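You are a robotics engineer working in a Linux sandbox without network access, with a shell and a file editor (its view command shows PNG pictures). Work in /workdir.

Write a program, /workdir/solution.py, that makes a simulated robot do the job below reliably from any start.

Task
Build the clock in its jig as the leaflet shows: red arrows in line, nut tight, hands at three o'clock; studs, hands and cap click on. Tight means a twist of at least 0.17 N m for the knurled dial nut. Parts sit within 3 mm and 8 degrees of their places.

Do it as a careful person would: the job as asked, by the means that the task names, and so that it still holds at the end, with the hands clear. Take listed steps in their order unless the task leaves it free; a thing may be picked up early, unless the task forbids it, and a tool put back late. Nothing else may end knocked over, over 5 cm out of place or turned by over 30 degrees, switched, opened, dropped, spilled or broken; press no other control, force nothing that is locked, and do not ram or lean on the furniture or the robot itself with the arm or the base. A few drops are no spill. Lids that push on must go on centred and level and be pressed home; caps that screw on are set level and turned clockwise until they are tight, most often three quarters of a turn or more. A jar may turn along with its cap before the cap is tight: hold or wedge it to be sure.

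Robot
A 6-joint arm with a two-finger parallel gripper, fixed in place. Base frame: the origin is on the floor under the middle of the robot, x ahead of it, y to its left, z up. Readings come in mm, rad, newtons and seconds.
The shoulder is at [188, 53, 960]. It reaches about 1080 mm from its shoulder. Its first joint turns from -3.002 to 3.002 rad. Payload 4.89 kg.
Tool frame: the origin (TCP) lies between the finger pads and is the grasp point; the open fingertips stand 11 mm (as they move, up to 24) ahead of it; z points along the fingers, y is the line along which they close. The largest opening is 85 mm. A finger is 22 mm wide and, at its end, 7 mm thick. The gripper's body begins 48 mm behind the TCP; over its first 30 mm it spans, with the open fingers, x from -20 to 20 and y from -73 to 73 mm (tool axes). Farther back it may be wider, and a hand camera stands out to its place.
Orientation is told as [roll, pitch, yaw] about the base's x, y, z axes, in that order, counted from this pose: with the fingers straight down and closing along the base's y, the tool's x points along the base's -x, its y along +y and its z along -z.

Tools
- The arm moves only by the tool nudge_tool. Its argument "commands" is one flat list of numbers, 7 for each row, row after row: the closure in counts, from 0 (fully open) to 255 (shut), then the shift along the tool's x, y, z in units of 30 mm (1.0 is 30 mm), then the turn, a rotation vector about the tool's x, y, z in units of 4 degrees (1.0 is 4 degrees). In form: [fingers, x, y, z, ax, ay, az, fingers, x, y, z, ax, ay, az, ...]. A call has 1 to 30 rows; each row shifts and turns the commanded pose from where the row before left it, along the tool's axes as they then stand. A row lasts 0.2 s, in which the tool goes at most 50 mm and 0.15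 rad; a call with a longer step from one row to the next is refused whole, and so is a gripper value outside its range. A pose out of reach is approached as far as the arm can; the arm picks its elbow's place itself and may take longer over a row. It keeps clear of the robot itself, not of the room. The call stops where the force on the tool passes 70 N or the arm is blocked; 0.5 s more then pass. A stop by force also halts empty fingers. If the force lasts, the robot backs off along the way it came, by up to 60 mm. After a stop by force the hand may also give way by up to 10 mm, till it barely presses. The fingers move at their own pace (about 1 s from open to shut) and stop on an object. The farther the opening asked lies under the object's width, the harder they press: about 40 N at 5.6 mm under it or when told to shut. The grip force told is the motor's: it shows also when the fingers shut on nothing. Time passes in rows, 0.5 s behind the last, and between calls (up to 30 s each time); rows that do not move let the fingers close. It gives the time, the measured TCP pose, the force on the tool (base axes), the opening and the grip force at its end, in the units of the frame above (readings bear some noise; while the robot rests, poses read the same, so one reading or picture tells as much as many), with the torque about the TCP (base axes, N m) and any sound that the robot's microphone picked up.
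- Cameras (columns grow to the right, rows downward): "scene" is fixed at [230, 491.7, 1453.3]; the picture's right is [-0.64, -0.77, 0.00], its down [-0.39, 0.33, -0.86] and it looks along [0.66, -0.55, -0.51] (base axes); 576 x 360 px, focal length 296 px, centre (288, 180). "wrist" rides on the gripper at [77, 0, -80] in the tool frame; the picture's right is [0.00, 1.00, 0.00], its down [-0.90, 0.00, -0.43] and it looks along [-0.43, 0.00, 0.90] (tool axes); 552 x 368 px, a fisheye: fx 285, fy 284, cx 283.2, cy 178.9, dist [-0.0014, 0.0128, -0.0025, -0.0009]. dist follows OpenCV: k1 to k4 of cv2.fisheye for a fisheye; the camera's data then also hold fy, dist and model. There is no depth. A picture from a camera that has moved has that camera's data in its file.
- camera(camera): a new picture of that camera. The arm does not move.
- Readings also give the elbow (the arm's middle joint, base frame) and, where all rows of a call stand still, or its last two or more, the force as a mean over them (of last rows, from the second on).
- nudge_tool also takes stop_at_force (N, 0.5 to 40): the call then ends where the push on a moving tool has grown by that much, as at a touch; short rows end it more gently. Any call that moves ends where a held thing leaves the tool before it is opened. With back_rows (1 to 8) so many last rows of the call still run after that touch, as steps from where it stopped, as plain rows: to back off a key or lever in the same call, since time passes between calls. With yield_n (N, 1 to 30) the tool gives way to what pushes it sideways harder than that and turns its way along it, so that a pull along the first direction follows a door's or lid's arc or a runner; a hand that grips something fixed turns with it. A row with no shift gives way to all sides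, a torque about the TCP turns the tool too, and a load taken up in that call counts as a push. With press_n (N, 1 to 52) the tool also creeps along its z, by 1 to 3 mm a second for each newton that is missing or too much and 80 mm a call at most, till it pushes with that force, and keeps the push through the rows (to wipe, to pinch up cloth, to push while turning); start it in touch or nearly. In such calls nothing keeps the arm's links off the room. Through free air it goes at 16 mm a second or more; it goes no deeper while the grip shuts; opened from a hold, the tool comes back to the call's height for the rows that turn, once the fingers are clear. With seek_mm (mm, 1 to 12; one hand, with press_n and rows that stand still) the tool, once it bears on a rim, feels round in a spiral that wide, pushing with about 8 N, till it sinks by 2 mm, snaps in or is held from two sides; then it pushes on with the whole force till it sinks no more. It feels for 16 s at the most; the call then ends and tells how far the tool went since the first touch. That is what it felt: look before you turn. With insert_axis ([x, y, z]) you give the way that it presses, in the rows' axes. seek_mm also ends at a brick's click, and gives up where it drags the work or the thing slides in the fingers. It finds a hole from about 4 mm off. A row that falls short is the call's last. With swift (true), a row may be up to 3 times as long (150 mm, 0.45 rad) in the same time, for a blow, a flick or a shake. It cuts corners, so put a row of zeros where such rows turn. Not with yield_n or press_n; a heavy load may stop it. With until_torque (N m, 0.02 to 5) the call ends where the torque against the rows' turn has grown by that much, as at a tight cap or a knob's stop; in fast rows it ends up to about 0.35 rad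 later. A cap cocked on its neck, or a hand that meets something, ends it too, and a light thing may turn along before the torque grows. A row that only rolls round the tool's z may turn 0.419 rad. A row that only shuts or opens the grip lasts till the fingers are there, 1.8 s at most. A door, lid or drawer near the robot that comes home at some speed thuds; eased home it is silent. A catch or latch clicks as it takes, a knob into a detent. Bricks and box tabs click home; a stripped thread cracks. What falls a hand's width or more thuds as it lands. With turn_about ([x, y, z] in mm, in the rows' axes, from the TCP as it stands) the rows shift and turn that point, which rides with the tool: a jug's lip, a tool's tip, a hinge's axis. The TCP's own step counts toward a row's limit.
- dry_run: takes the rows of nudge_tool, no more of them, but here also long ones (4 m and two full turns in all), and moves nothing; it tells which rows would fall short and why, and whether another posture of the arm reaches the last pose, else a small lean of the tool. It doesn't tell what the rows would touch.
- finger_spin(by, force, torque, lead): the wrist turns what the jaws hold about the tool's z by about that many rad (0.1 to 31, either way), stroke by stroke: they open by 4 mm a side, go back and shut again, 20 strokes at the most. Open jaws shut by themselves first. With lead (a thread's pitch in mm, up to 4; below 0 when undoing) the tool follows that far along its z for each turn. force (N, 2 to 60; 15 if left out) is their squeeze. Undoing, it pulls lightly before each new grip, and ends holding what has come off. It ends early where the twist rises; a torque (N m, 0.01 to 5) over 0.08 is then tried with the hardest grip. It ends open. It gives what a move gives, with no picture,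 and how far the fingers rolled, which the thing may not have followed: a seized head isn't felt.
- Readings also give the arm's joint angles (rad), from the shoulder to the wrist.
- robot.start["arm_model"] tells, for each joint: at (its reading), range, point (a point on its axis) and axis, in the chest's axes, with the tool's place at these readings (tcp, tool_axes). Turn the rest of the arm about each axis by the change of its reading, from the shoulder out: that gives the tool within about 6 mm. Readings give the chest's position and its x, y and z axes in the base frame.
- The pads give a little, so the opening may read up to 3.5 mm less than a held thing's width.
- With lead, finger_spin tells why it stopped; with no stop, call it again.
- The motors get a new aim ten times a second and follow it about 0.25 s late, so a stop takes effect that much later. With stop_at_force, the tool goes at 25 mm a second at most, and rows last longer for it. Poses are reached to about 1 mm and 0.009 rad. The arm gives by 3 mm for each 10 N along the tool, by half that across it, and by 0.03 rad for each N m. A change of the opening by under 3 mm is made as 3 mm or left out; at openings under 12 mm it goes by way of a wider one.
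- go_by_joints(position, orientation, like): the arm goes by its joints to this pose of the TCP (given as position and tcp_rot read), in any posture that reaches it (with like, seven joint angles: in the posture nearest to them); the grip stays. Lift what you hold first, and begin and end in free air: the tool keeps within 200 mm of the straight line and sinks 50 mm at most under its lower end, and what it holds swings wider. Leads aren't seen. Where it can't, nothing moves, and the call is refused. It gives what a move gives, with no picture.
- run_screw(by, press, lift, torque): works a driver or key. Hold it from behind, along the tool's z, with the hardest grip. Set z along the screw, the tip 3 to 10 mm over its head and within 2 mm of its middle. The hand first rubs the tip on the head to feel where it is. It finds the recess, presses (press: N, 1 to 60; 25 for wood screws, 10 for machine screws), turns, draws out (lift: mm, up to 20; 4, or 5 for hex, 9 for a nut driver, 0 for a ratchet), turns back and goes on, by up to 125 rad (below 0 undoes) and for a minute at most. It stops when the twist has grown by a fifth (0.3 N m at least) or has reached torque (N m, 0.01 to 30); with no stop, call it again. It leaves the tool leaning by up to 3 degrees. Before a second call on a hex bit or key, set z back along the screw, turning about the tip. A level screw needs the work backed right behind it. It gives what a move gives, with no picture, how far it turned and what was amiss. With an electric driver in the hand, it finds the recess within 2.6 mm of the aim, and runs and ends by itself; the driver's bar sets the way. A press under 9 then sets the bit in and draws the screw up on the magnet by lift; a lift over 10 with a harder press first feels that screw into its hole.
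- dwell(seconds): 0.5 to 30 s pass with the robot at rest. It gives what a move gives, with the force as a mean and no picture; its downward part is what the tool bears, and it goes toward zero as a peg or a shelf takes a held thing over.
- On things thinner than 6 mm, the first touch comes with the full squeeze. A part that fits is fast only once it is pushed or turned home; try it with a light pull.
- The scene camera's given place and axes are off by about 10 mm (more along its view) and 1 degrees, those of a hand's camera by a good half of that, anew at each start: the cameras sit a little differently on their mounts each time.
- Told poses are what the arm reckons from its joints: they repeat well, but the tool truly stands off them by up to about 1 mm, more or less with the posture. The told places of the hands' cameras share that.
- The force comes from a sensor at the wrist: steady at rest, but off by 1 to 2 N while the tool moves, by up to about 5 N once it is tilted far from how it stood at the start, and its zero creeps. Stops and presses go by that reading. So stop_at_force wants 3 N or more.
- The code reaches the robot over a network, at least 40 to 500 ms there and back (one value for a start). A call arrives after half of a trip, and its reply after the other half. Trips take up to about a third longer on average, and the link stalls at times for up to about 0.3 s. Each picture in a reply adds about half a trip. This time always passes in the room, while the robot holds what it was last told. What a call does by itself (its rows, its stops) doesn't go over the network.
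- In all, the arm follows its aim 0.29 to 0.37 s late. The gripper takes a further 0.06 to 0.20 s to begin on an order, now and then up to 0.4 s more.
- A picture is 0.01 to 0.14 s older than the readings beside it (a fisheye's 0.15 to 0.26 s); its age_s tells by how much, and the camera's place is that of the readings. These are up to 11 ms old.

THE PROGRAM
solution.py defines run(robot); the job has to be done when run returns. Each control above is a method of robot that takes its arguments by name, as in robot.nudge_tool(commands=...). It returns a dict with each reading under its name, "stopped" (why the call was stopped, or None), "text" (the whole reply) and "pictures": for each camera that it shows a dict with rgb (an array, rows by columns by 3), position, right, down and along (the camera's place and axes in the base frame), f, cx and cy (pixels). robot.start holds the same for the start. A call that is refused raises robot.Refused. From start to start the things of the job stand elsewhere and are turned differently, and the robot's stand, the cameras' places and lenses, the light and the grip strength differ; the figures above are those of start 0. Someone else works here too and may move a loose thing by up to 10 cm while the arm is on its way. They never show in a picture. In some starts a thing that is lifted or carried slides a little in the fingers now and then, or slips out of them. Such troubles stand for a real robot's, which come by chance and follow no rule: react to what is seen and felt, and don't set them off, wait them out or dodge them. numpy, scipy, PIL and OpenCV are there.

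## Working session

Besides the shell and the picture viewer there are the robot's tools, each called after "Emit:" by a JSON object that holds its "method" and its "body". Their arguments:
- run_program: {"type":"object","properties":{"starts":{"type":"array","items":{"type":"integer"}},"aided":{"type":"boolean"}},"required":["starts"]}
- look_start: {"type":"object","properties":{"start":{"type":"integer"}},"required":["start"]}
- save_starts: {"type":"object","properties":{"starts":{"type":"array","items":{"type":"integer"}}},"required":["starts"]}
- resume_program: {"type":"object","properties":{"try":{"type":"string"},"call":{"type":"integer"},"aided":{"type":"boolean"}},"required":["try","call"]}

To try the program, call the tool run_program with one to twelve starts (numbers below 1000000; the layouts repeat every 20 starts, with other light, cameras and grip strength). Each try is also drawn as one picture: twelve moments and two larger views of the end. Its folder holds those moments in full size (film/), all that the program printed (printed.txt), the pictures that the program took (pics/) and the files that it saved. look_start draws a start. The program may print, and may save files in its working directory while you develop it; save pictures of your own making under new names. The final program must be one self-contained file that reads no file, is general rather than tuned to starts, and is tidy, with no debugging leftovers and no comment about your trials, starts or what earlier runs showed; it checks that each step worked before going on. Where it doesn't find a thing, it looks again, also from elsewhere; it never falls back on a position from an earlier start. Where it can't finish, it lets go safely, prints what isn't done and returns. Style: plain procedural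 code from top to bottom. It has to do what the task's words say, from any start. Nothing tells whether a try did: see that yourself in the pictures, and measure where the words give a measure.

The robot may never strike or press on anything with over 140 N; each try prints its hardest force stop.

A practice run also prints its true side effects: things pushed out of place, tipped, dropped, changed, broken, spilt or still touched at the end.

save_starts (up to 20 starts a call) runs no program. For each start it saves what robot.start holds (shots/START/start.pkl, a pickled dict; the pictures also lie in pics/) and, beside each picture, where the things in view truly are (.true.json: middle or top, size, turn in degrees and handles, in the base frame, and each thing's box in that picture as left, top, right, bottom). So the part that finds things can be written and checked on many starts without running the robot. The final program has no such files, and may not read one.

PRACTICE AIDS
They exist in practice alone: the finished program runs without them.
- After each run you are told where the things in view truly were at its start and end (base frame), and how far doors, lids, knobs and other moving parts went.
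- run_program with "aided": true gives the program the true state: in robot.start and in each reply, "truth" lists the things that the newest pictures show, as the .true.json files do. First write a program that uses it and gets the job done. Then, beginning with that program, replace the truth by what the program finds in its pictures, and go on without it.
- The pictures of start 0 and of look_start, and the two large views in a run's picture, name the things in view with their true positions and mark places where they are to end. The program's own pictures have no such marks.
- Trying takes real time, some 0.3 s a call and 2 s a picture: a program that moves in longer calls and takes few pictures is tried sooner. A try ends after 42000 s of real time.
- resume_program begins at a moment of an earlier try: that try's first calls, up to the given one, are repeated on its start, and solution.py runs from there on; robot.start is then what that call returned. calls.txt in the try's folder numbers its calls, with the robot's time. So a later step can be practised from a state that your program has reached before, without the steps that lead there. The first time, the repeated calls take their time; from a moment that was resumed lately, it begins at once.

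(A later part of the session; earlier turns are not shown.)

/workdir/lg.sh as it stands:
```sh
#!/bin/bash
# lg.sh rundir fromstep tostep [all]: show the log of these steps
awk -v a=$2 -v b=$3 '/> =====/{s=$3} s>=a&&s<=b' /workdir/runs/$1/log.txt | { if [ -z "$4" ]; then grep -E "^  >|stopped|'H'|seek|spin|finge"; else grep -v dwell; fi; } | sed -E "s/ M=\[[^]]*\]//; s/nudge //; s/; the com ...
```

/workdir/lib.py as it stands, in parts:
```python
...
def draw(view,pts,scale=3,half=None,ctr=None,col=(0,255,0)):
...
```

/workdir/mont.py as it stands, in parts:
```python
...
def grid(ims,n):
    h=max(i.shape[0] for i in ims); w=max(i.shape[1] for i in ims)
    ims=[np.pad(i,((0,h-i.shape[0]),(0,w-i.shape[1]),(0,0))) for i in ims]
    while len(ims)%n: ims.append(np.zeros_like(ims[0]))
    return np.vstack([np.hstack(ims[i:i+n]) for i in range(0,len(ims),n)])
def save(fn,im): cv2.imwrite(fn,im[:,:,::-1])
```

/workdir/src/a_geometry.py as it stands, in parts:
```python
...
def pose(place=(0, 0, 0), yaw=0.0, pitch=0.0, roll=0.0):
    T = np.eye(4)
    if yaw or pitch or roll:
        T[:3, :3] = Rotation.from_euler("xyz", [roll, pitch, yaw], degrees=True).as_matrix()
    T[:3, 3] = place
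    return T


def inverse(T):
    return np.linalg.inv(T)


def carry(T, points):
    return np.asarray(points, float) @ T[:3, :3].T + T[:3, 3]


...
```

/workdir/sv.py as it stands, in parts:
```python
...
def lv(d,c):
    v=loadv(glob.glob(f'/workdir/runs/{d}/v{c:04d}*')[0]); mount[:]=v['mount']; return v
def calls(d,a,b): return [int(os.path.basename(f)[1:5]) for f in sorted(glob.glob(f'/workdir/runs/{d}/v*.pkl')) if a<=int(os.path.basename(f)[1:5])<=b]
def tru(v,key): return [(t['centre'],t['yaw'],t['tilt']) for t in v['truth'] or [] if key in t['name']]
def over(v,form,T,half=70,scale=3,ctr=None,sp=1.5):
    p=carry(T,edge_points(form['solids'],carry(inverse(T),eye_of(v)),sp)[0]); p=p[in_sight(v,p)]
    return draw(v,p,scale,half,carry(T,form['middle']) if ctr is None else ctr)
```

```bash
cd /workdir && cat src/i_steps.py lib.py ed.py sv.py tg.py plan.py
```

```text
# ---------------------------------------------------------------- the steps of the job


def loose_things():
    return [name for name in FORMS if name not in built]


def from_the_clock(point):
    return np.linalg.norm((point - pose_of("jig")[:3, 3])[:2])


def ways_in_the_clock(name):
    """Poses in which a part may have come down in or near its seat, the right one first."""
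    seat = seats(name)[0][0]
    if "stud" in name:
        return [seat] + [pose(carry(pose_of("dial"), hole + up * UP)) for hole in STUD_HOLES for up in (6, 9)]
    heights = dict(movement=(0, 9), hanger=(0, 8, 20), dial=(0, 10), nut=(5.7, 2, 9, 12, 19)).get(name, (0, 3, 7, 14))
    turns = [0] if FORMS[name]["turned"] else range(0, 360, 10)
    return [raised(seat, height) @ pose(yaw=turn) for height in heights for turn in turns]


def look_at_seat(robot, name):
    """See whether and how a part sits in the clock."""
    guesses = ways_in_the_clock(name)
    set_fingers(robot, 85)
    views = close_views(robot, name, guesses[0], (-60, 60))
    if built:
        track_clock(views, placed(FORMS[name], guesses[0]))
    guesses, spread = ways_in_the_clock(name), [2, 2, 2, 3, 3, 5]
    found = [likeness(views, name, guesses[0], spread)]
    if found[0][1] < 0.5 or name == "nut":
        found += [likeness(views, name, guess, spread, (6, 4, 2)) for guess in guesses]
    T, quality = likeness(views, name, max(found, key=lambda pair: pair[1])[0], spread, (3, 2))
    if quality > 0.35:
        remember(name, FORMS[name], T)


def find(robot, name):
    """Make sure that a part's pose is known: look where it was last, then round about, then all over the table."""
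    if name not in world and name in lost and from_the_clock(lost[name][:3, 3]) < 100:
        look_at_seat(robot, name)
    if name not in world:
        set_fingers(robot, 85)
        place = lost.get(name, pose_of("jig"))[:3, 3] * [1, 1, 0] + TABLE * UP
        take_stock(robot, loose_things(), [view for turn in (-60, 60) for view in look_at(robot, place, 250, turn, 5, but=FORMS)])
    if name not in world:
        raise Missing(f"the {name} is not to be seen")


def park(robot, name):
    """Move a part to a free spot, where it can be taken from any side."""
    goals = parking_goals(name, FORMS[name]["rests"][0], middle_of(name))
    grasp, room = best_grasp(name, exact_grasps(name) + rough_grasps(name), goals)
    if grasp is None:
        raise Setback(f"there is no room to take the {name}")
    pick(robot, name, grasp)
    put_down(robot)
    set_fingers(robot, 85)
    identify(robot, name, lost[name])


def clear_jig(robot):
    """Move away the parts that lie where the clock is to be."""
    while True:
        near = [name for name in loose_things() if name in world and name not in ("board", "dial", "movement")
                and from_the_clock(middle_of(name)) < 105 + FORMS[name]["size"]]
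        if not near:
            return
        name = max(near, key=lambda other: middle_of(other)[2])
        park(robot, name)
        find(robot, name)


def sits_right(name):
    """Whether a part is in its seat, or as near as it gets before it is pressed or screwed home."""
    T = pose_of(name)
    seat = min((goal for goal, _ in seats(name)), key=lambda goal: angle_between(goal, T))
    off = T[:3, 3] - seat[:3, 3]
    loose = name == "nut" or "stud" in name
    return (np.linalg.norm(off[:2]) < 3 and -2 < off[2] < (8 if loose else 2.2) and tilt_of(T) < (12 if loose else 5)
            and (FORMS[name]["turned"] or abs(wrap(heading(T[:3, 0]) - heading(seat[:3, 0]))) < 5))


def insert(robot, name):
    """Bring the held part into its seat and let go."""
    goal, room, _ = best_goal(name, arm["grip"], arm["width"], releases(name))
    if room < -2:
        raise Setback(f"the {name} does not sit well in the fingers")

    def goal_of():
        return min((T for T, _ in releases(name)), key=lambda T: angle_between(T, goal))

    height = 12 if name == "movement" else 9 if "stud" in name else SHAFT_TIP + 4 - goal[2, 3]
    for _ in range(3):
        home = hover(robot, goal_of, height)
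        if lower_into_place(robot, raised(home, -1.5), 3.5):
            break
        rise(robot, home[2, 3] + height + 10 - arm["tool"][2, 3])
    else:
        raise Setback(f"the {name} does not go into its place")
    for force in (15, 30) if "hand" in name or name == "cap" else ():
        if not arm["snapped"]:
            push_down(robot, force)
    let_go(robot)
    rise(robot, 45)


def transfer(robot, name):
    """Take a part to its seat, or to a free spot if that gives a better grasp."""
    grasp, room = best_grasp(name, exact_grasps(name), releases(name))
    if room < 1.5 and np.linalg.norm((pose_of(name) - lost.get(name, np.eye(4)))[:2, 3]) > 10 or grasp is None:
        park(robot, name)
    else:
        pick(robot, name, grasp)
        insert(robot, name)


def take_dial(robot, bearing, flip):
    def pick_pose(raised_by=0):
        return dial_pick_pose(pose_of("dial"), bearing, flip, raised_by)

    back = pose((0, 0, -40))
    set_fingers(robot, DIAL_GAP)
    travel(robot, raised(pick_pose() @ back, 50))
    go(robot, pick_pose() @ back, step=10, stop_at_force=6)
    sight_again(robot, "dial", [1.5, 1.5, 0.3, 0.1, 0.1, 0.5])
    correct(robot, pick_pose() @ back)
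    try:
        if not go(robot, arm["aim"] @ inverse(back), step=5, stop_at_force=4):
            raise Setback("the fingers met the dial's rim")
        follow(robot, [pick_pose(angle) for angle in range(1, 13)])
        lifted = [pick_pose(angle) for angle in np.linspace(13, DIAL_SLOPE, 7)]
        shut_on(robot, "dial", inverse(rim_tool(bearing, flip)), 6)
    except Setback:
        go(robot, arm["aim"] @ back, step=8)
        raise
    follow(robot, lifted)
    rise(robot, 70)
    check_grip(look(robot))


def lay_dial(robot, seat, bearing):
    poses = dial_release_poses(arm["aim"], seat, bearing)
    set_fingers(robot, 14)
    empty_hand()
    follow(robot, poses, [counts_for(min(DIAL_GAP, 14 + i)) for i in range(len(poses))])
    rise(robot, 60)


def transfer_dial(robot, name):
    side, bearing, flip, room = best_rim_grasp(pose_of("dial"), seats("dial")[0][0])
    if room < 0:
        raise Setback("there is no room to take the dial")
    fold_wrist(robot, side)
    take_dial(robot, bearing, flip)
    for _ in range(3):
        home = hover(robot, lambda: dial_over_seat(seats("dial")[0][0], bearing), SHAFT_TIP + 5 - 768 - DIAL_DROP)
        if lower_into_place(robot, home, 2.5):
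            break
        rise(robot, 40)
    else:
        raise Setback("the dial does not go over the shaft")
    lay_dial(robot, seats("dial")[0][0], bearing)
    fold_wrist(robot, 1)


def seat_part(robot, name):
    for _ in range(3):
        if "dial" not in built:
            clear_jig(robot) if name == "movement" else None
        find(robot, name)
        if sits_right(name):
            built.append(name)
            return
        (transfer_dial if name == "dial" else transfer)(robot, name)
    raise Setback(f"the {name} is not in its place")


def upright_over(name, place, width):
    """An upright tool pose at a place in the clock, turned so that it has the most room."""
    poses = [hand_pose(place, heading(place - SHOULDER) + turn) for turn in (0, -30, 30, -60, 60, -90, 90, -120, 120)]
    return max(poses, key=lambda T: room_along([T, raised(T, 10), raised(T, 30)], width, but=[name, "movement", "dial"], enough=6))


def stand_over(robot, name, height, width):
    """Hold the upright hand exactly over a part in the clock, with its fingertips this high."""
    def goal():
        return upright_over(name, np.array([*pose_of(name)[:2, 3], height + fingertip(width)]), width)

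    set_fingers(robot, width)
    travel(robot, raised(goal(), 15))
    track_clock([look(robot)])
    correct(robot, goal())


def tighten_nut(robot, name):
    grip_height = DIAL_FACE + 2.5 + fingertip(24)
    stand_over(robot, name, SHAFT_TIP + 3, 36)
    place = np.array([*arm["tool"][:2, 3], grip_height])
    if descend(robot, pose(place)) > 2:
        raise Setback("the fingers met something beside the nut")
    for _ in range(9):
        reply = note(robot.finger_spin(by=6.28, force=20, torque=0.25, lead=1.0))
        arm.update(aim=arm["tool"], counts=counts_for(opening()))
        if reply["stopped"]:
            break
        correct(robot, hand_pose(place, heading(-arm["tool"][:3, 0])))
    tight = "torque asked" in str(reply["stopped"])
    rise(robot, 45)
    look_at_seat(robot, name)
    if not tight or pose_of(name)[2, 3] > DIAL_FACE + 1.5:
        raise Setback("the nut is not tight on the dial")


def press_home(robot, name):
    """Press a part with the fingertips until it clicks; they straddle the shaft where it sticks out."""
    if arm["snapped"]:
        return
    top = pose_of(name)[2, 3] + FORMS[name]["corners"][:, 2].max()
    width = {"hour hand": 7, "minute hand": 6}.get(name, 0)
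    stand_over(robot, name, top + 8 if width == 0 else SHAFT_TIP + 4, width)
    if descend(robot, pose((0, 0, top - 6 + fingertip(width)))) < 1:
        raise Setback(f"the fingertips did not meet the {name}")
    for force in (15, 30, 45, 52):
        if not arm["snapped"]:
            push_down(robot, force)
    rise(robot, 30)
    if not arm["snapped"]:
        raise Setback(f"the {name} did not click")


def survey(robot, name):
    views = find_bench(robot)
    take_stock(robot, loose_things(), views + tour(robot, 0))


def attempt(robot, step, name):
    """Do a step, and after a setback begin it afresh."""
    for tries in range(3):
        try:
            if tries:
                recover(robot)
            return step(robot, name)
        except Missing:
            raise
        except (Setback, robot.Refused) as why:
            print(f"{name}: {why}")
    raise Setback(f"gave up on the {name}")


STEPS = [(survey, "table"), (seat_part, "movement"), (seat_part, "hanger"), (seat_part, "dial"),
         (seat_part, "nut"), (tighten_nut, "nut"),
         *[(step, name) for name in ["white stud", *BRASS_STUDS, "hour hand", "minute hand", "cap"]
           for step in (seat_part, press_home)]]


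def run(robot):
    note(robot.start)
    arm["aim"] = arm["tool"]
    for step, name in STEPS:
        attempt(robot, step, name)
    rise(robot, 60)
import glob,pickle
for _f in sorted(glob.glob('/workdir/src/[a-z]_*.py')): exec(compile(open(_f).read(),_f,'exec'))
from mont import grid,save,load
def oldview(f):
    d=load(f); T=np.eye(4); T[:3,:3]=d['R']; T[:3,3]=d['p']
    v=new_view(d['pic'],T,d['r']['grip_width']); v['truth']=d['truth']; return v
def draw(view,pts,scale=3,half=None,ctr=None,col=(0,255,0)):
    uv=project(view,pts) if len(pts) else np.zeros((0,2))
    im=view['rgb']; o=np.zeros(2)
    if half:
        c=project(view,ctr) if ctr is not None else uv.mean(0)
        o=np.round(c).astype(int)-half
        im=cv2.warpAffine(im,np.array([[1,0,-o[0]],[0,1,-o[1]]],float),(2*half,2*half))
    im=cv2.resize(im,None,fx=scale,fy=scale,interpolation=cv2.INTER_CUBIC)
    for p in (uv-o+.5)*scale-.5: cv2.circle(im,(int(round(p[0])),int(round(p[1]))),1 if scale>2.5 else 0,col,-1)
    return im
import os,time
np.set_printoptions(suppress=True,linewidth=200,precision=2); import warnings; warnings.simplefilter("ignore")
def eul(T): return np.round(Rotation.from_matrix((T@FINGERS_DOWN)[:3,:3]).as_euler('xyz',degrees=True),1)
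def peul(T): return np.round(Rotation.from_matrix(T[:3,:3]).as_euler('xyz',degrees=True),1)
class Spy:
    """logs calls, keeps truth"""
    def __init__(s,robot,verbose=False):
        s.r=robot; s.start=robot.start; s.Refused=robot.Refused; s.truth=robot.start.get('truth'); s.verbose=verbose; s.n=0; s.log=open('log.txt','w'); s.tag=''
    def __getattr__(s,name):
        def call(**kw):
            s.n+=1
            r=getattr(s.r,name)(**kw)
            if r.get('truth') and name=='camera': s.truth=r['truth']
            if name not in('camera',):
                std=('time','position','tcp_rot','ft_force','torque','grip_width','finger_force','joint','elbow','chest','mean force')
                extra=[l for l in r['text'].split('\n') if not l.startswith(std)]
                o={k:v for k,v in kw.items() if k not in('commands','insert_axis')}; o.update({'rows':len(kw['commands'])//7} if 'commands' in kw else {}); o.update({'H':r['heard']} if 'heard' in r else {})
                line=f"#{s.n} {r.get('time')} {name[:5]} {o if name!='dwell' else ''} p={r.get('position')} F={r.get('mean force',r.get('ft_force'))} M={r.get('torque')} w={r.get('grip_width')}/{r.get('finger_force')} {str(extra or '').replace('; the commanded pose is now the measured one','').replace('the force on the tool changed by as much as was asked','FORCE')}"
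                print(line,file=s.log,flush=True)
                if s.verbose and (name!='dwell' or s.verbose>1): print(line)
            return r
        return call
_look=look
def look(robot):
    v=_look(robot); v['truth']=robot.truth; v['call']=robot.n; v['mount']=mount.copy(); v['aim']=arm['aim']
    pickle.dump({k:x for k,x in v.items() if k!='smooth'},open(f'v{robot.n:04d}{robot.tag}.pkl','wb')); return v
def begin(robot,verbose=False):
    robot=Spy(robot,verbose); note(robot.start); arm['aim']=arm['tool']; 
    arm['counts']=0 if robot.start['finger_force']<5 and opening()>84 else counts_for(opening()-(8 if robot.start['finger_force']>5 else 0)); return robot
def truth(robot,name): return [t for t in robot.truth if name in t['name']]
def tr(robot,name): return [(t['centre'],t['yaw'],t['tilt'],t['foot_top_z']) for t in truth(robot,name)]
def aimcam(c,dist,yaw,pitch,roll=0,up=0.15):
    T=hand_pose((0,0,0),yaw,pitch,roll); R=T[:3,:3]
    d=unit(R@np.array([-0.43,0,0.9])-up*R@np.array([-0.9,0,-0.43]))
    T[:3,3]=np.array(c)-d*dist-R@np.array([77,0,-80]); return T
def pp(T): return f'{T[:3,3]} {peul(T)}'
def rep(tag=''):
    r=arm['reply']; print(tag,'p',arm['tool'][:3,3],'F',r.get('mean force',r['ft_force']),'M',r['torque'],'w',r['grip_width'],r['finger_force'],r['stopped'] or '',[l for l in r['text'].split('\n') if not l.startswith(('time','position','tcp_rot','ft_force','torque','grip_width','finger_force','joint','elbow','chest','mean force'))] or '')
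FLAT=[2,2,.2,.1,.1,3]
def views(robot,c,dist,ops):
    o=[]
    for op in ops: go(robot,aimcam(c,dist,*op)); o.append(look(robot))
    return o
def align0(robot,goal,n=2):
    for i in range(n+1):
        v=look(robot)
        if (gap(arm['tool'],goal)<.45 and angle_between(arm['tool'],goal)<.4) or i==n: break
        arm['aim']=arm['tool']; go(robot,goal)
    return v
def scene(robot,name):
    save(name+'.png',robot.camera(camera='scene')['pictures']['scene']['rgb'])
_tr=tr
def tr(robot,name): return [(t['centre'],t['yaw'],t['tilt']) for t in robot.truth if name in t['name'] and not (name=='dial' and t['name']!='poured dial')]
def about(p,a): return pose(p)@pose(pitch=-a)@pose(-np.array(p))
def rep(tag=''):
    r=arm['reply']; print(tag,'p',arm['tool'][:3,3],'F',r.get('mean force',r['ft_force']),'M',r['torque'],'w',r['grip_width'],r['finger_force'],[l.split('; the commanded')[0].replace('the force on the tool changed by as much as was asked','FORCE') for l in r['text'].split('\n') if not l.startswith(('time','position','tcp_rot','ft_force','torque','grip_width','finger_force','joint','elbow','chest','mean force'))] or '')

def loadv(f):
    v=load(f); v.pop('free',None); v['smooth']=cv2.GaussianBlur(v['rgb'].astype(np.float32),(0,0),.6); return v
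import re
def sub(f,a,b):
    f='/workdir/src/'+f; s=open(f).read(); assert s.count(a)==1,(f,a,s.count(a)); open(f,'w').write(s.replace(a,b))
def rep(f,name,new):
    """replace a top-level function (up to the next top-level statement)"""
    f='/workdir/src/'+f; s=open(f).read()
    m=re.search(r'^def %s\(.*?(?=^[^\s]|\Z)'%name,s,re.S|re.M); assert m,(f,name)
    new=new.strip('\n'); tail='\n\n\n' if m.end()<len(s) else '\n'
    open(f,'w').write(s[:m.start()]+(new+tail if new else '')+s[m.end():])
"""sv.py rundir name call call ... : overlay of held-part fits"""
from devrun import *
def lv(d,c):
    v=loadv(glob.glob(f'/workdir/runs/{d}/v{c:04d}*')[0]); mount[:]=v['mount']; return v
def calls(d,a,b): return [int(os.path.basename(f)[1:5]) for f in sorted(glob.glob(f'/workdir/runs/{d}/v*.pkl')) if a<=int(os.path.basename(f)[1:5])<=b]
def tru(v,key): return [(t['centre'],t['yaw'],t['tilt']) for t in v['truth'] or [] if key in t['name']]
def over(v,form,T,half=70,scale=3,ctr=None,sp=1.5):
    p=carry(T,edge_points(form['solids'],carry(inverse(T),eye_of(v)),sp)[0]); p=p[in_sight(v,p)]
    return draw(v,p,scale,half,carry(T,form['middle']) if ctr is None else ctr)
"""true in-hand positions (tool frame) of whatever is held, per view"""
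from sv import *
for d in sys.argv[1:]:
    last=None; line=''
    print(d)
    for c in calls(d,170,2000):
        v=load(glob.glob(f'/workdir/runs/{d}/v{c:04d}*')[0])
        cand=[]
        for t in v['truth'] or []:
            p=carry(inverse(v['tool']),t['centre'])
            w={'poured':6,'movement':56,'hanger':24,'dial nut':24.5,'stud':13.8,'hand':13,'cap':13}
            k=[k for k in w if k in t['name']]
            if k and abs(v['opening']-w[k[0]])<1.3 and abs(p[1])<8 and abs(p[0])<35 and 0<p[2]<(115 if k[0]=='poured' else 40): cand.append((t['name'].split()[-2:],p,t))
        if cand:
            n,p,t=cand[0]
            if last and last[0]==n and c-last[2]<12:
                if np.linalg.norm(p-last[1])>1.6: line+=f' -> [{c}] {p.round(1)}'; last=(n,p,c)
                else: last=(n,last[1],c)
            else: line+=f'\n  {" ".join(n)} [{c}] {p.round(1)}'; last=(n,p,c)
    print(line[1:])
from data import *
import sys
def setup(s):
    st,V=get(s); world.clear(); remember_bench(st['J'],st['L']); A=V['sur']+V['cal']
    for n in FORMS:
        Ts=tp(s,KEY.get(n,'hour stud')); remember(n,FORMS[n],Ts[BRASS_STUDS.index(n)] if n in BRASS_STUDS else Ts[0])
    for n in FORMS:
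        if 'stud' in n or n=='hanger': remember(n,FORMS[n],recognise(nearest_views(A,middle_of(n)),n,pose_of(n))[0])
    remember('dial rest',DIAL_REST,pose_of('dial'))
def desc(T): return f'{np.degrees(np.arccos(-T[2,2])):.0f}'
```

```bash
cd /workdir && ls runs | tail -12 && cat runs/025_start102/printed.txt | head -40 && ./lg.sh 025_start102 6 19 | cut -c1-170 | head -150
```

```text
020_start79
021_start82
021_start87
021_start93
021_start99
022_start110
023_start110
024_start110
025_start100
025_start102
025_start105
025_start114
/workdir/devrun.py:27: UserWarning: Gimbal lock detected. Setting third angle to zero since it is not possible to uniquely determine all angles.
  wrapf('identify',lambda r,rb,n,T:f"{n} {r} {pp(pose_of(n) if r else T)}")
/workdir/devrun.py:32: UserWarning: Gimbal lock detected. Setting third angle to zero since it is not possible to uniquely determine all angles.
  if who in('sight_again','look_at_seat','recognise','seen_in_place') and (who!='seen_in_place' or r[1]<.35): say(who,name,f'q={r[1]:.2f} moved {(r[0]-T)[:3,3]} {angle_between(T,r[0]):.1f} -> {pp(r[0])}')
brass stud A: the arm was stopped as it rose (None)
brass stud B: the arm was stopped as it rose (None)
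brass stud C: the arm was stopped as it rose (None)
cap: the arm was stopped as it rose (None)
calls 753 wall 1132
 > ===== 6 seat_part white stud 672
 > sits_right white stud False [486.62 -290. 747.18] [151.8 89.8 -178.5]
 > best_grasp white stud room 1.9 cost 0.0 exact True tool [-0.1 -15.2 -150.3]
 > sight_again white stud q=0.50 moved [0.01 -0.14 0.01] 0.3 -> [486.64 -290.14 747.19] [150.6 89.8 -179.4]
 > descend left -0.2
 > check_grip white stud q=0.30 [-10.94 0. 23.5] [-180. -75. -0.]
 > check_grip white stud q=0.54 [-10.58 -0.03 22.54] [179.7 -83.2 0.]
 > track_clock q=0.77 [560.35 -148.94 767.21] [0.1 0.4 0.2]
 > check_grip white stud q=0.49 [-10.58 -0.03 22.54] [179.7 -83.2 0.]
 > track_clock q=0.73 [560.61 -149.08 767.54] [0.1 0.4 0.4]
 > check_grip white stud q=0.49 [-10.57 -0.19 22.54] [179.5 -83.6 0.]
 > track_clock q=0.72 [560.64 -149.32 767.57] [0.1 0.4 0.5]
 > check_grip white stud q=0.51 [-10.57 -0.19 22.54] [179.5 -83.6 0.]
 > track_clock q=0.70 [560.76 -149.18 767.57] [0.1 0.4 0.3]
 > hover err [-0.25 0.08 -0.45] 0.2 tool [-3.9 83.6 -83.9]
#453 1040.2 {saf: 5, 'rows': 11} p=[634.5, -170.2, 792.9] F=[-1.0, -1.6, -1.1] w=13.6/39.3 ["stopped in row 6: FORCE"]
#454 1041.8 {saf: 5, 'rows': 8} p=[634.6, -170.3, 792.9] F=[-0.5, -1.8, -0.8] w=13.6/39.8 ["stopped in row 4: FORCE"]
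 > descend left 7.3
#455 1059.2 {'press_n': 8, 'seek_mm': 2, 'rows': 2} p=[634.4, -170.6, 792.7] F=[-1.15, -2.64, 5.98] w=13.6/39.7 ['the tool went since the first touch: [-0.2, -0.2, -0.1]'
#456 1060.8 {saf: 5, 'rows': 8} p=[634.1, -170.7, 792.7] F=[-1.0, -1.2, -1.9] w=13.6/39.8 ["stopped in row 4: FORCE"]
#457 1062.2 {saf: 5, 'rows': 8} p=[633.3, -169.6, 793.0] F=[-0.7, -1.8, -1.0] w=13.6/39.6 ["stopped in row 3: FORCE"]
 > descend left 7.4
#458 1079.7 {'press_n': 8, 'seek_mm': 2, 'rows': 2} p=[632.6, -170.0, 793.0] F=[0.08, -2.26, 5.82] w=13.6/40.0 ['the tool went since the first touch: [-0.8, -0.2, 0.0]']
#459 1081.1 {saf: 5, 'rows': 8} p=[632.6, -169.9, 793.0] F=[-1.0, -1.2, -1.0] w=13.6/39.9 ["stopped in row 3: FORCE"]
#460 1082.6 {saf: 5, 'rows': 8} p=[631.9, -169.8, 793.1] F=[-1.2, -1.8, -1.6] w=13.6/39.4 ["stopped in row 4: FORCE"]
 > descend left 7.5
#461 1100.1 {'press_n': 8, 'seek_mm': 2, 'rows': 2} p=[631.1, -170.6, 792.8] F=[-0.09, -2.41, 5.74] w=13.6/40.0 ['the tool went since the first touch: [-0.9, -1.3, -0.2]'
 > check_grip white stud q=0.55 [-10.57 -0.19 22.54] [179.5 -83.6 0.]
 > track_clock q=0.78 [560.28 -149.02 767.52] [0. 0.4 -1.2]
 > check_grip white stud q=0.51 [-10.57 -0.19 22.54] [179.5 -83.6 0.]
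 > track_clock q=0.74 [560.13 -149.38 767.58] [0. 0.4 -0.9]
 > check_grip white stud q=0.44 [-10.57 -0.19 22.54] [179.5 -83.6 0.]
 > track_clock q=0.70 [560.37 -149.29 767.59] [0. 0.4 -1.]
 > check_grip white stud q=0.47 [-10.57 -0.19 22.54] [179.5 -83.6 0.]
 > track_clock q=0.71 [560.45 -149.4 767.54] [0. 0.4 -0.9]
 > hover err [-0.07 0.17 0.27] 0.5 tool [-3.9 83.6 -83.9]
#475 1117.7 {saf: 5, 'rows': 11} p=[634.3, -171.7, 792.8] F=[-1.2, -1.4, -1.0] w=13.6/39.7 ["stopped in row 6: FORCE"]
#476 1119.2 {saf: 5, 'rows': 8} p=[634.3, -171.7, 792.8] F=[-0.8, -1.5, -1.2] w=13.6/39.5 ["stopped in row 4: FORCE"]
 > descend left 7.2
#477 1124.4 {'press_n': 8, 'seek_mm': 2, 'rows': 2, 'H': 'snap'} p=[633.4, -172.1, 787.4] F=[-0.72, -1.5, 5.05] w=13.6/39.5 ['the tool went since the first touch: [-1.0, 
 > track_clock q=0.74 [559.53 -149.33 767.44] [0. 0.3 -0.5]
 > look_at_seat white stud q=0.73 moved [-0.14 0.17 1.06] 1.2 -> [629.43 -149.83 774.13] [-0.4 1.2 -0.]
 > look_at_seat white stud q=0.73 moved [-0.04 -0.01 0.01] 0.3 -> [629.38 -149.84 774.14] [-0.5 1.5 -0.]
 > sits_right white stud True [629.38 -149.84 774.14] [-0.5 1.5 -0.]
 > ===== 7 press_home white stud 809
 > ===== 8 seat_part brass stud A 809
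 > sits_right brass stud A False [542.75 -449.12 755.12] [-1.8 90. -29.2]
 > best_grasp brass stud A room -1000.0 
 > best_grasp brass stud A room 4.0 cost 2.1 exact False tool [-0. -0. -72.4]
 > sight_again brass stud A q=0.59 moved [0.31 -0.16 0.01] 0.2 -> [543.06 -449.28 755.13] [-1.6 90. -29.2]
 > descend left 0.6
#496 1167.6 {saf: 5, 'rows': 14} p=[470.5, -444.8, 766.2] F=[-0.4, -0.1, 0.1] w=16.7/39.2 ["stopped in row 14: FORCE"]
#497 1169.2 {saf: 5, 'rows': 3} p=[470.5, -444.8, 766.2] F=[-0.4, -0.4, 0.3] w=16.7/39.9 ["stopped in row 3: FORCE"]
 > descend left 2.7
 > recognise brass stud A q=0.27 moved [0.01 0.21 -0.03] 2.7 -> [475.63 -444.68 747.19] [35. 89.9 -76.2]
 > identify brass stud A False [468.39 -447.86 747.22] [43.8 89.9 13.6]
 > recognise brass stud A q=0.59 moved [-0.01 -0.02 -0.03] 0.1 -> [470.38 -442.99 746.77] [179.6 90. 150.3]
 > identify brass stud A True [470.38 -442.99 746.77] [179.6 90. 150.3]
 > sits_right brass stud A False [470.38 -442.99 746.77] [179.6 90. 150.3]
 > best_grasp brass stud A room 1.9 cost 0.0 exact True tool [-0. -15. 150.7]
 > sight_again brass stud A q=0.68 moved [-0.65 -0.03 -0.01] 0.2 -> [469.73 -443.02 746.76] [0. 90. -29.1]
 > descend left -0.1
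 > check_grip brass stud A q=0.62 [-10.43 0.25 23.55] [-179.7 -74.6 0.]
 > check_grip brass stud A q=0.69 [-10.43 0.52 23.57] [-179.2 -75.7 -0.]
 > track_clock q=0.72 [560.41 -148.82 768.23] [0. 0.3 -0.5]
 > check_grip brass stud A q=0.65 [-10.58 0.55 23.45] [-179. -76.6 -0.1]
 > track_clock q=0.74 [560.23 -149.02 768.22] [0. 0.3 -0.6]
 > check_grip brass stud A q=0.61 [-10.58 0.55 23.45] [-179. -76.6 -0.1]
 > track_clock q=0.73 [560.24 -148.83 768.43] [0. 0.3 -0.6]
 > check_grip brass stud A q=0.60 [-10.58 0.55 23.45] [-179. -76.6 -0.1]
 > track_clock q=0.74 [560.33 -148.8 768.27] [0. 0.3 -0.5]
 > hover err [0.26 0.53 -0.53] 0.1 tool [4. 76.6 -46.1]
 > descend left 0.8
 > track_clock q=0.67 [559.98 -148.97 767.58] [0. 0.3 -0.3]
 > look_at_seat brass stud A q=0.68 moved [0.19 -0.17 1.38] 0.8 -> [559.82 -219.14 774.93] [0.3 0.7 0.]
 > look_at_seat brass stud A q=0.67 moved [-0.07 0.07 0.03] 0.7 -> [559.76 -219.08 774.96] [0.8 1.2 0.]
 > sits_right brass stud A True [559.76 -219.08 774.96] [0.8 1.2 0.]
 > ===== 9 press_home brass stud A 880
 > track_clock q=0.78 [560.3 -148.92 767.39] [0. 0.3 -0.2]
#562 1295.0 {saf: 5, 'rows': 9} p=[560.3, -219.0, 810.9] F=[-0.9, -0.5, 0.3] w=0.0/30.1 ["stopped in row 9: FORCE"]
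#563 1296.6 {saf: 5, 'rows': 6} p=[560.3, -219.0, 810.9] F=[-0.8, -0.1, 0.7] w=0.0/29.7 ["stopped in row 4: FORCE"]
 > descend left 5.8
#565 1300.8 {'press_n': 30, 'rows': 6, 'H': 'snap'} p=[560.7, -219.2, 809.2] F=[-5.36, 2.35, 27.14] w=0.0/29.9 ['heard: snap']
 > ===== 10 seat_part brass stud B 898
 > sits_right brass stud B False [684.66 -450.83 747.12] [-8.3 90. 29.6]
 > best_grasp brass stud B room 1.9 cost 0.0 exact True tool [0. -15. -142.1]
 > sight_again brass stud B q=0.71 moved [0.24 -0.26 -0.04] 0.0 -> [684.91 -451.09 747.08] [-135.2 90. -97.3]
 > descend left 0.4
 > check_grip brass stud B q=0.61 [-10.8 0.44 24.39] [-179.4 -75.8 -0.]
 > check_grip brass stud B q=0.61 [-10.8 0.44 24.39] [-179.4 -75.8 -0.]
 > track_clock q=0.77 [561.13 -149.21 768.06] [0. 0.3 -0.1]
 > check_grip brass stud B q=0.55 [-10.8 0.44 24.39] [-179.4 -75.8 -0.]
 > track_clock q=0.75 [561.34 -149.43 768.34] [0. 0.2 -0.2]
 > check_grip brass stud B q=0.57 [-10.8 0.44 24.39] [-179.4 -75.8 -0.]
 > track_clock q=0.74 [561.27 -149.64 768.15] [0. 0.2 -0.1]
 > check_grip brass stud B q=0.56 [-10.8 0.44 24.39] [-179.4 -75.8 -0.]
 > track_clock q=0.75 [561.08 -149.41 768.28] [0. 0.2 -0.3]
 > hover err [0.28 -0.61 0.63] 0.4 tool [2.3 75.8 -87.8]
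#591 1349.9 {saf: 5, 'rows': 12} p=[490.7, -170.9, 791.8] F=[-0.8, -1.4, -0.4] w=13.6/39.4 ["stopped in row 12: FORCE"]
 > descend left 1.4
 > track_clock q=0.67 [560.41 -149.04 767.26] [0. 0.2 -0.4]
 > look_at_seat brass stud B q=0.72 moved [-0.32 -0.84 1.66] 2.0 -> [490.12 -149.45 775.2] [-2. 0.1 -0.]
 > look_at_seat brass stud B q=0.71 moved [-0. -0.09 -0.01] 0.7 -> [490.12 -149.54 775.19] [-2.6 0.1 -0.]
 > sits_right brass stud B True [490.12 -149.54 775.19] [-2.6 0.1 -0.]
 > ===== 11 press_home brass stud B 934
 > track_clock q=0.75 [560.75 -148.93 767.15] [0. 0.2 -0.5]
#606 1379.6 {saf: 5, 'rows': 9} p=[490.9, -149.3, 810.9] F=[0.3, 0.4, -0.1] w=0.0/29.7 ["stopped in row 8: FORCE"]
#607 1381.3 {saf: 5, 'rows': 6} p=[490.9, -149.4, 810.9] F=[-0.4, 0.1, 0.4] w=0.0/29.4 ["stopped in row 5: FORCE"]
 > descend left 5.6
#609 1385.5 {'press_n': 30, 'rows': 6, 'H': 'snap'} p=[491.0, -149.4, 809.0] F=[-5.1, 1.68, 27.17] w=0.0/29.5 ['heard: snap']
 > ===== 12 seat_part brass stud C 951
 > sits_right brass stud C False [626.04 -282.17 747.27] [-180. 90. -29.6]
 > best_grasp brass stud C room 1.9 cost 0.0 exact True tool [0. -15. -29.6]
 > sight_again brass stud C q=0.71 moved [0.14 0.35 -0.05] 0.1 -> [626.18 -281.82 747.22] [180. 90. -29.6]
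 > descend left -0.8
 > check_grip brass stud C q=0.60 [-10.52 0.25 23.13] [-179.7 -75.2 -0.]
 > check_grip brass stud C q=0.61 [-10.52 0.25 23.13] [-179.7 -75.2 -0.]
 > track_clock q=0.70 [559.39 -150.17 767.03] [0. 0.2 -0.1]
 > check_grip brass stud C q=0.64 [-10.62 0.34 23.07] [-179.6 -76.8 -0.]
 > track_clock q=0.70 [559.7 -150.32 767.04] [0. 0.2 -0.]
 > check_grip brass stud C q=0.61 [-10.62 0.34 23.07] [-179.6 -76.8 -0.]
 > track_clock q=0.70 [559.39 -150.28 767.17] [0. 0.3 -0.1]
 > hover err [-0.4 0.31 0.29] 0.3 tool [1.6 76.8 61.6]
#631 1427.6 {saf: 5, 'rows': 11} p=[570.3, -61.4, 790.9] F=[0.7, 1.0, 0.6] w=13.9/39.8 ["stopped in row 11: FORCE"]
#632 1429.1 {saf: 5, 'rows': 3} p=[570.3, -61.4, 790.9] F=[0.9, 1.0, 0.8] w=13.9/40.3 ["stopped in row 3: FORCE"]
 > descend left 2.6
 > track_clock q=0.67 [560.34 -149.71 767.27] [0.1 0.3 0.1]
 > look_at_seat brass stud C q=0.72 moved [-0.29 0.2 1.33] 1.5 -> [559.95 -79.52 774.7] [-1.2 0.8 -0.]
 > look_at_seat brass stud C q=0.71 moved [-0.05 -0.05 0.02] 0.6 -> [559.89 -79.57 774.72] [-1.7 1.1 -0.]
 > sits_right brass stud C True [559.89 -79.57 774.72] [-1.7 1.1 -0.]
 > ===== 13 press_home brass stud C 985
 > track_clock q=0.65 [560.58 -149.57 767.07] [0.1 0.3 -0.2]
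#647 1458.9 {saf: 5, 'rows': 9} p=[560.6, -79.4, 810.7] F=[-0.5, 0.0, -0.3] w=0.0/30.2 ["stopped in row 8: FORCE"]
#648 1460.6 {saf: 5, 'rows': 6} p=[560.7, -79.5, 810.7] F=[-0.3, 0.0, -0.2] w=0.0/30.1 ["stopped in row 5: FORCE"]
 > descend left 5.9
#650 1464.8 {'press_n': 30, 'rows': 6, 'H': 'snap'} p=[561.0, -79.7, 809.2] F=[-5.35, 2.54, 26.82] w=0.0/29.8 ['heard: snap']
 > ===== 14 seat_part hour hand 1002
 > sits_right hour hand False [597.88 -426.95 755.72] [1.9 0.8 -89.5]
 > best_grasp hour hand room 4.0 cost 0.0 exact True tool [1.9 0.8 -89.5]
 > sight_again hour hand q=0.66 moved [0.29 -0.5 -0.] 0.3 -> [598.17 -427.45 755.71] [1.9 0.7 -89.7]
 > descend left 1.0
 > check_grip hour hand q=0.50 [-0.87 0.06 26.67] [180. 0.4 179.3]
 > check_grip hour hand q=0.58 [-0.74 0.03 26.8] [-179.9 0.1 179.3]
 > track_clock q=0.73 [560.34 -149.62 767.06] [0.1 0.3 -0.1]
 > check_grip hour hand q=0.60 [-0.74 0.03 26.8] [-179.9 0.1 179.3]
 > track_clock q=0.74 [560.36 -149.84 767.09] [0.1 0.3 -0.]
 > check_grip hour hand q=0.57 [-0.74 0.03 26.8] [-179.9 0.1 179.3]
 > track_clock q=0.74 [560.16 -149.63 767.15] [0.1 0.3 -0.1]
 > check_grip hour hand q=0.58 [-0.74 0.03 26.8] [-179.9 0.1 179.3]
 > track_clock q=0.73 [560.49 -149.89 766.9] [0.1 0.3 0.]
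```

```bash
cd /workdir && python3 tg.py 025_start102 025_start114 025_start100 2>&1 | cut -c1-200; python3 - <<'E'
from sv import *
d='025_start102'
ims=[]
for c in calls(d,436,475):
    v=lv(d,c); print(c,[ (carry(inverse(v['tool']),t[0]).round(1),t[1],t[2]) for t in tru(v,'stud') if np.linalg.norm(np.array(t[0])-v['tool'][:3,3])<40], eul(v['tool']))
E
```

```text
025_start102
  clock hanger [314] [ 0.1 -0.9 25.5] -> [317] [ 1.4  0.5 25.6]
  poured dial [350] [ 0.7  0.1 85. ]
  dial nut [383] [-1.2 -0.1 20.6]
  twelve stud [440] [-8.2  0.8 22.7]
  twelve stud [465] [-8.7 -0.2 22.1]
  hour stud [534] [-6.6  0.3 22.3]
  hour stud [578] [-7.3  0.4 22.8] -> [584] [-8.7 -0.1 23.4]
  hour stud [621] [-7.6 -1.2 22.8]
  hour hand [663] [-19.4  -0.   22.5]
  minute hand [696] [-27.8  -1.3  21.8]
  centre cap [726] [-0.3 -0.2 19.7]
  minute hand [732] [-32.5  -0.7  34.1] -> [735] [-31.7  -1.   31.3]
025_start114
  clock hanger [248] [-0.4  0.1 26.4]
  clock hanger [304] [-1.3 -0.1 27.4] -> [313] [ 0.6  0.5 27.4]
  poured dial [337] [ 0.2  0.4 84.9]
  dial nut [370] [-0.3  0.1 22.1]
  twelve stud [430] [-7.   0.9 23.9] -> [436] [-7.5 -0.5 23. ]
  hour stud [477] [-5.5 -0.  22.9] -> [483] [-6.7  0.6 22.1]
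  hour stud [522] [-6.5  0.3 23.5]
  hour stud [566] [-7.  -0.7 23. ] -> [572] [-8.5 -0.7 22.2]
  hour hand [607] [-20.   -0.2  22.3]
  minute hand [640] [-28.2  -0.3  22.8]
  centre cap [674] [-0.8 -0.  21.6]
025_start100
  clock hanger [289] [ 0.7  0.4 26.9]
  poured dial [330] [ 0.9 -0.2 90.1]
  dial nut [369] [ 0.1  0.4 22.3]
  twelve stud [428] [-8.   0.1 23.3]
  hour stud [468] [-7.   0.7 23. ]
  hour stud [546] [-7.   0.3 22.9]
  hour stud [587] [-7.9 -0.2 22.7]
  hour hand [633] [-19.3   0.2  22.4]
  minute hand [666] [-27.6   0.2  23.2]
  centre cap [700] [-0.2  0.4 19.8]
  minute hand [706] [-28.7   5.5  38.3] -> [709] [-28.2   6.1  35.1]
440 [(array([-8.2,  0.8, 22.7]), -60.0, 90)] [  -0.1  -15.1 -150.7]
443 [(array([-8.4, -0.2, 22.5]), -66.0, 1)] [ -1.1  74.8 -81.1]
446 [(array([-8.3,  0.3, 22.8]), -66.0, 8)] [ -1.6  83.3 -81.6]
449 [(array([-8.1,  0.5, 23.1]), -66.0, 8)] [ -1.4  83.3 -81.4]
452 [(array([-8.1, -0.6, 23.1]), -66.0, 8)] [ -5.6  83.5 -85.6]
465 [(array([-8.7, -0.2, 22.1]), -66.0, 4)] [ -4.9  83.3 -85.5]
468 [(array([-8.1, -0.3, 22.4]), -65.0, 4)] [ -3.7  83.7 -83.4]
471 [(array([-7.9, -0.5, 22.6]), -65.0, 4)] [ -3.4  83.7 -83.2]
474 [(array([-7.8,  0.4, 22.6]), -66.0, 4)] [ -4.8  83.2 -85.1]
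```

```bash
cd /workdir && cat mont.py && python3 - <<'E'
from sv import *
d='025_start102'
ims=[]
g0=pose((-10.94,0,23.5))@pose(yaw=0,pitch=-75,roll=180)
g1=pose((-10.58,0,22.54))@pose(yaw=0,pitch=-83.2,roll=180)
for c in (440,443,449,465):
    v=lv(d,c)
    ims+= [draw(v,np.zeros((0,3)),4,35,carry(v['tool']@g0,(0,0,4))), over(v,STUD,v['tool']@g0,35,4), over(v,STUD,v['tool']@g1,35,4)]
save('v/a.png',grid(ims,6))
E
```

```text
import cv2,numpy as np,glob,pickle,sys
def load(f): return pickle.load(open(f,'rb'))
def grid(ims,n):
    h=max(i.shape[0] for i in ims); w=max(i.shape[1] for i in ims)
    ims=[np.pad(i,((0,h-i.shape[0]),(0,w-i.shape[1]),(0,0))) for i in ims]
    while len(ims)%n: ims.append(np.zeros_like(ims[0]))
    return np.vstack([np.hstack(ims[i:i+n]) for i in range(0,len(ims),n)])
def save(fn,im): cv2.imwrite(fn,im[:,:,::-1])
```

View /workdir/v/a.png

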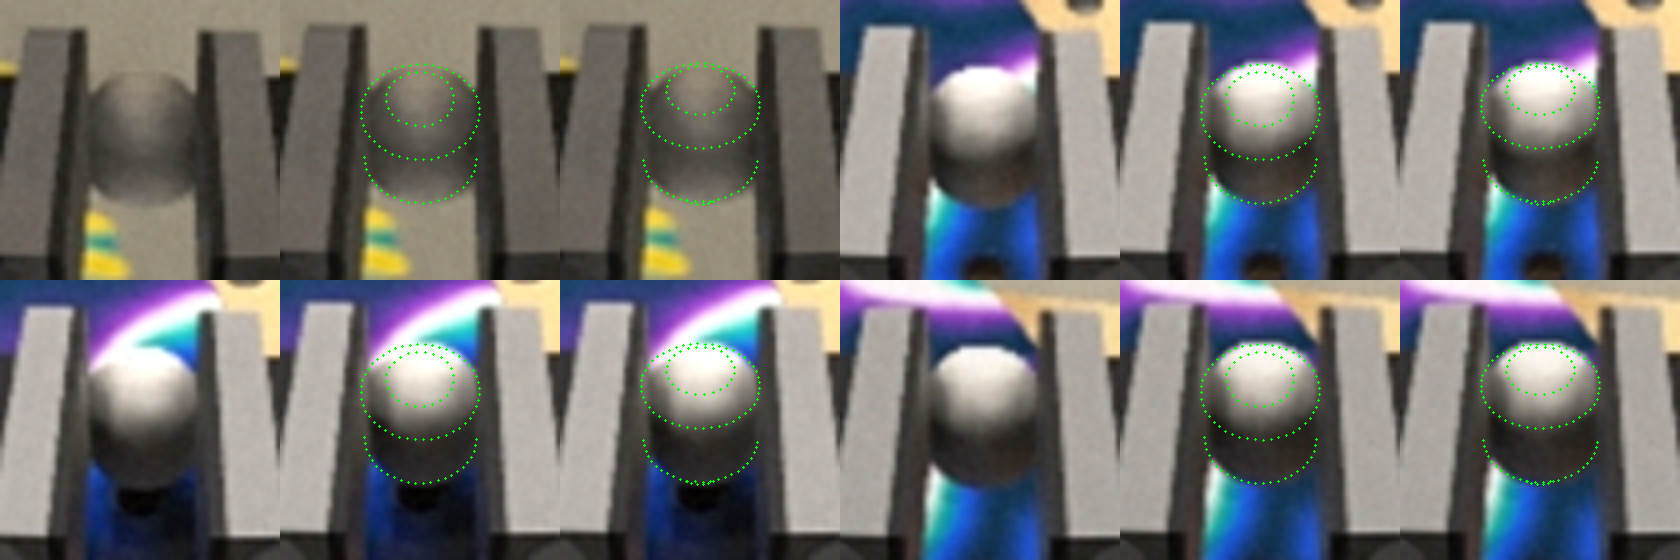

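```bash
cd /workdir && ./lg.sh 025_start105 6 6 all | head -24 | cut -c1-200; cat runs/025_start105/printed.txt | tail -8; ./lg.sh 025_start100 2 2 all | grep -nE "left|leaves|slip|thud|rose|pick|best_grasp" | cut -c1-220 | head -20; tail -8 runs/025_start100/printed.txt
```

```text
 > ===== 6 seat_part white stud 605
 > sits_right white stud False [619.53 -495.08 747.8] [1.8 90. 86.3]
 > best_grasp white stud room 4.0 cost 0.0 exact True tool [-0. -15. -95.4]
#326 863.2 {'rows': 2} p=[622.5, -33.3, 841.8] F=[-0.51, -0.38, 0.11] w=23.2/0.0 
#327 869.9 {'rows': 28} p=[621.0, -479.2, 803.7] F=[-0.32, 0.44, 0.2] w=23.2/0.1 
 > sight_again white stud q=0.63 moved [-0.24 -0.44 0.03] 0.1 -> [619.29 -495.52 747.83] [1.4 89.9 85.9]
#330 873.0 {'rows': 1} p=[620.9, -479.3, 802.8] F=[0.0, 0.5, 0.8] w=23.2/0.0 
#331 877.6 {saf: 5, 'rows': 18} p=[621.4, -479.0, 768.0] F=[-0.3, 0.7, 0.7] w=23.2/0.0 
 > descend left 0.1
#332 879.7 {'rows': 2} p=[621.3, -479.3, 766.9] F=[-0.43, 0.88, 0.46] w=14.0/47.9 
#333 881.7 {'rows': 5} p=[620.9, -478.4, 813.1] F=[-0.2, 0.7, 0.0] w=14.0/47.6 
 > check_grip white stud q=0.35 [-10.89 -0. 23.78] [-180. -75. -0.]
#336 889.3 {'rows': 20} p=[687.5, -69.2, 820.0] F=[0.12, -0.77, -0.9] w=14.0/47.7 
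 > check_grip white stud q=0.46 [-10.79 -0.12 23.86] [179.7 -75.8 0.]
 > track_clock q=0.76 [610.42 -49.57 767.44] [-0.1 0.1 0.1]
#339 893.3 {'rows': 2} p=[687.7, -69.3, 803.2] F=[-0.1, -1.4, -0.6] w=14.0/47.4 
 > check_grip white stud q=0.48 [-10.75 -0.25 22.63] [179.4 -83.6 0.]
 > track_clock q=0.71 [610.31 -49.26 767.23] [-0. 0.1 0.2]
#342 897.4 {'rows': 2} p=[687.5, -69.6, 796.9] F=[-0.1, -1.5, -0.9] w=14.0/47.8 
 > check_grip white stud q=0.48 [-10.51 -0.24 22.79] [179.3 -83.4 -0.]
 > track_clock q=0.72 [609.91 -49.23 767.26] [-0. 0.1 0.]
#345 901.3 {'rows': 1} p=[687.8, -69.6, 795.8] F=[0.0, -1.8, -0.6] w=14.0/47.5 
 > check_grip white stud q=0.48 [-10.51 -0.24 22.79] [179.3 -83.4 -0.]
 > track_clock q=0.72 [610.08 -49.23 767.31] [0. 0.1 0.2]
  File "/workdir/src/i_steps.py", line 171, in seat_part
    find(robot, name)
    ~~~~^^^^^^^^^^^^^
  File "/workdir/src/i_steps.py", line 47, in find
    raise Missing(f"the {name} is not to be seen")
lib.Missing: the white stud is not to be seen

calls 525 wall 807
3: > best_grasp hanger room 4.0 cost 0.0 exact True tool [0.9 23.9 43.5]
9: > descend left 0.7
11:#235 421.6 {'rows': 5} p=[572.4, -179.1, 813.8] F=[-1.2, 0.4, -0.6] w=0.0/33.1 ['stopped in row 5: the held thing left the tool']
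22: > best_grasp hanger room 4.0 cost 0.0 exact True tool [0.6 24.1 24.2]
28: > descend left 0.9
30:#261 474.2 {'rows': 5} p=[564.5, -172.5, 816.2] F=[-1.3, 1.0, -0.9] w=0.0/17.0 ['stopped in row 5: the held thing left the tool']
41: > best_grasp hanger room 4.0 cost 0.0 exact True tool [-0. 22.9 -3.7]
47: > descend left 0.1
67: > descend left 13.9
hanger: the arm was stopped as it rose (stopped in row 5: the held thing left the tool; the commanded pose is now the measured one)
/workdir/src/i_steps.py:175: UserWarning: Gimbal lock detected. Setting third angle to zero since it is not possible to uniquely determine all angles.
  (transfer_dial if name == "dial" else transfer)(robot, name)
brass stud A: the arm was stopped as it rose (None)
brass stud B: the arm was stopped as it rose (None)
brass stud C: the arm was stopped as it rose (None)
cap: the arm was stopped as it rose (None)
calls 727 wall 1014
```

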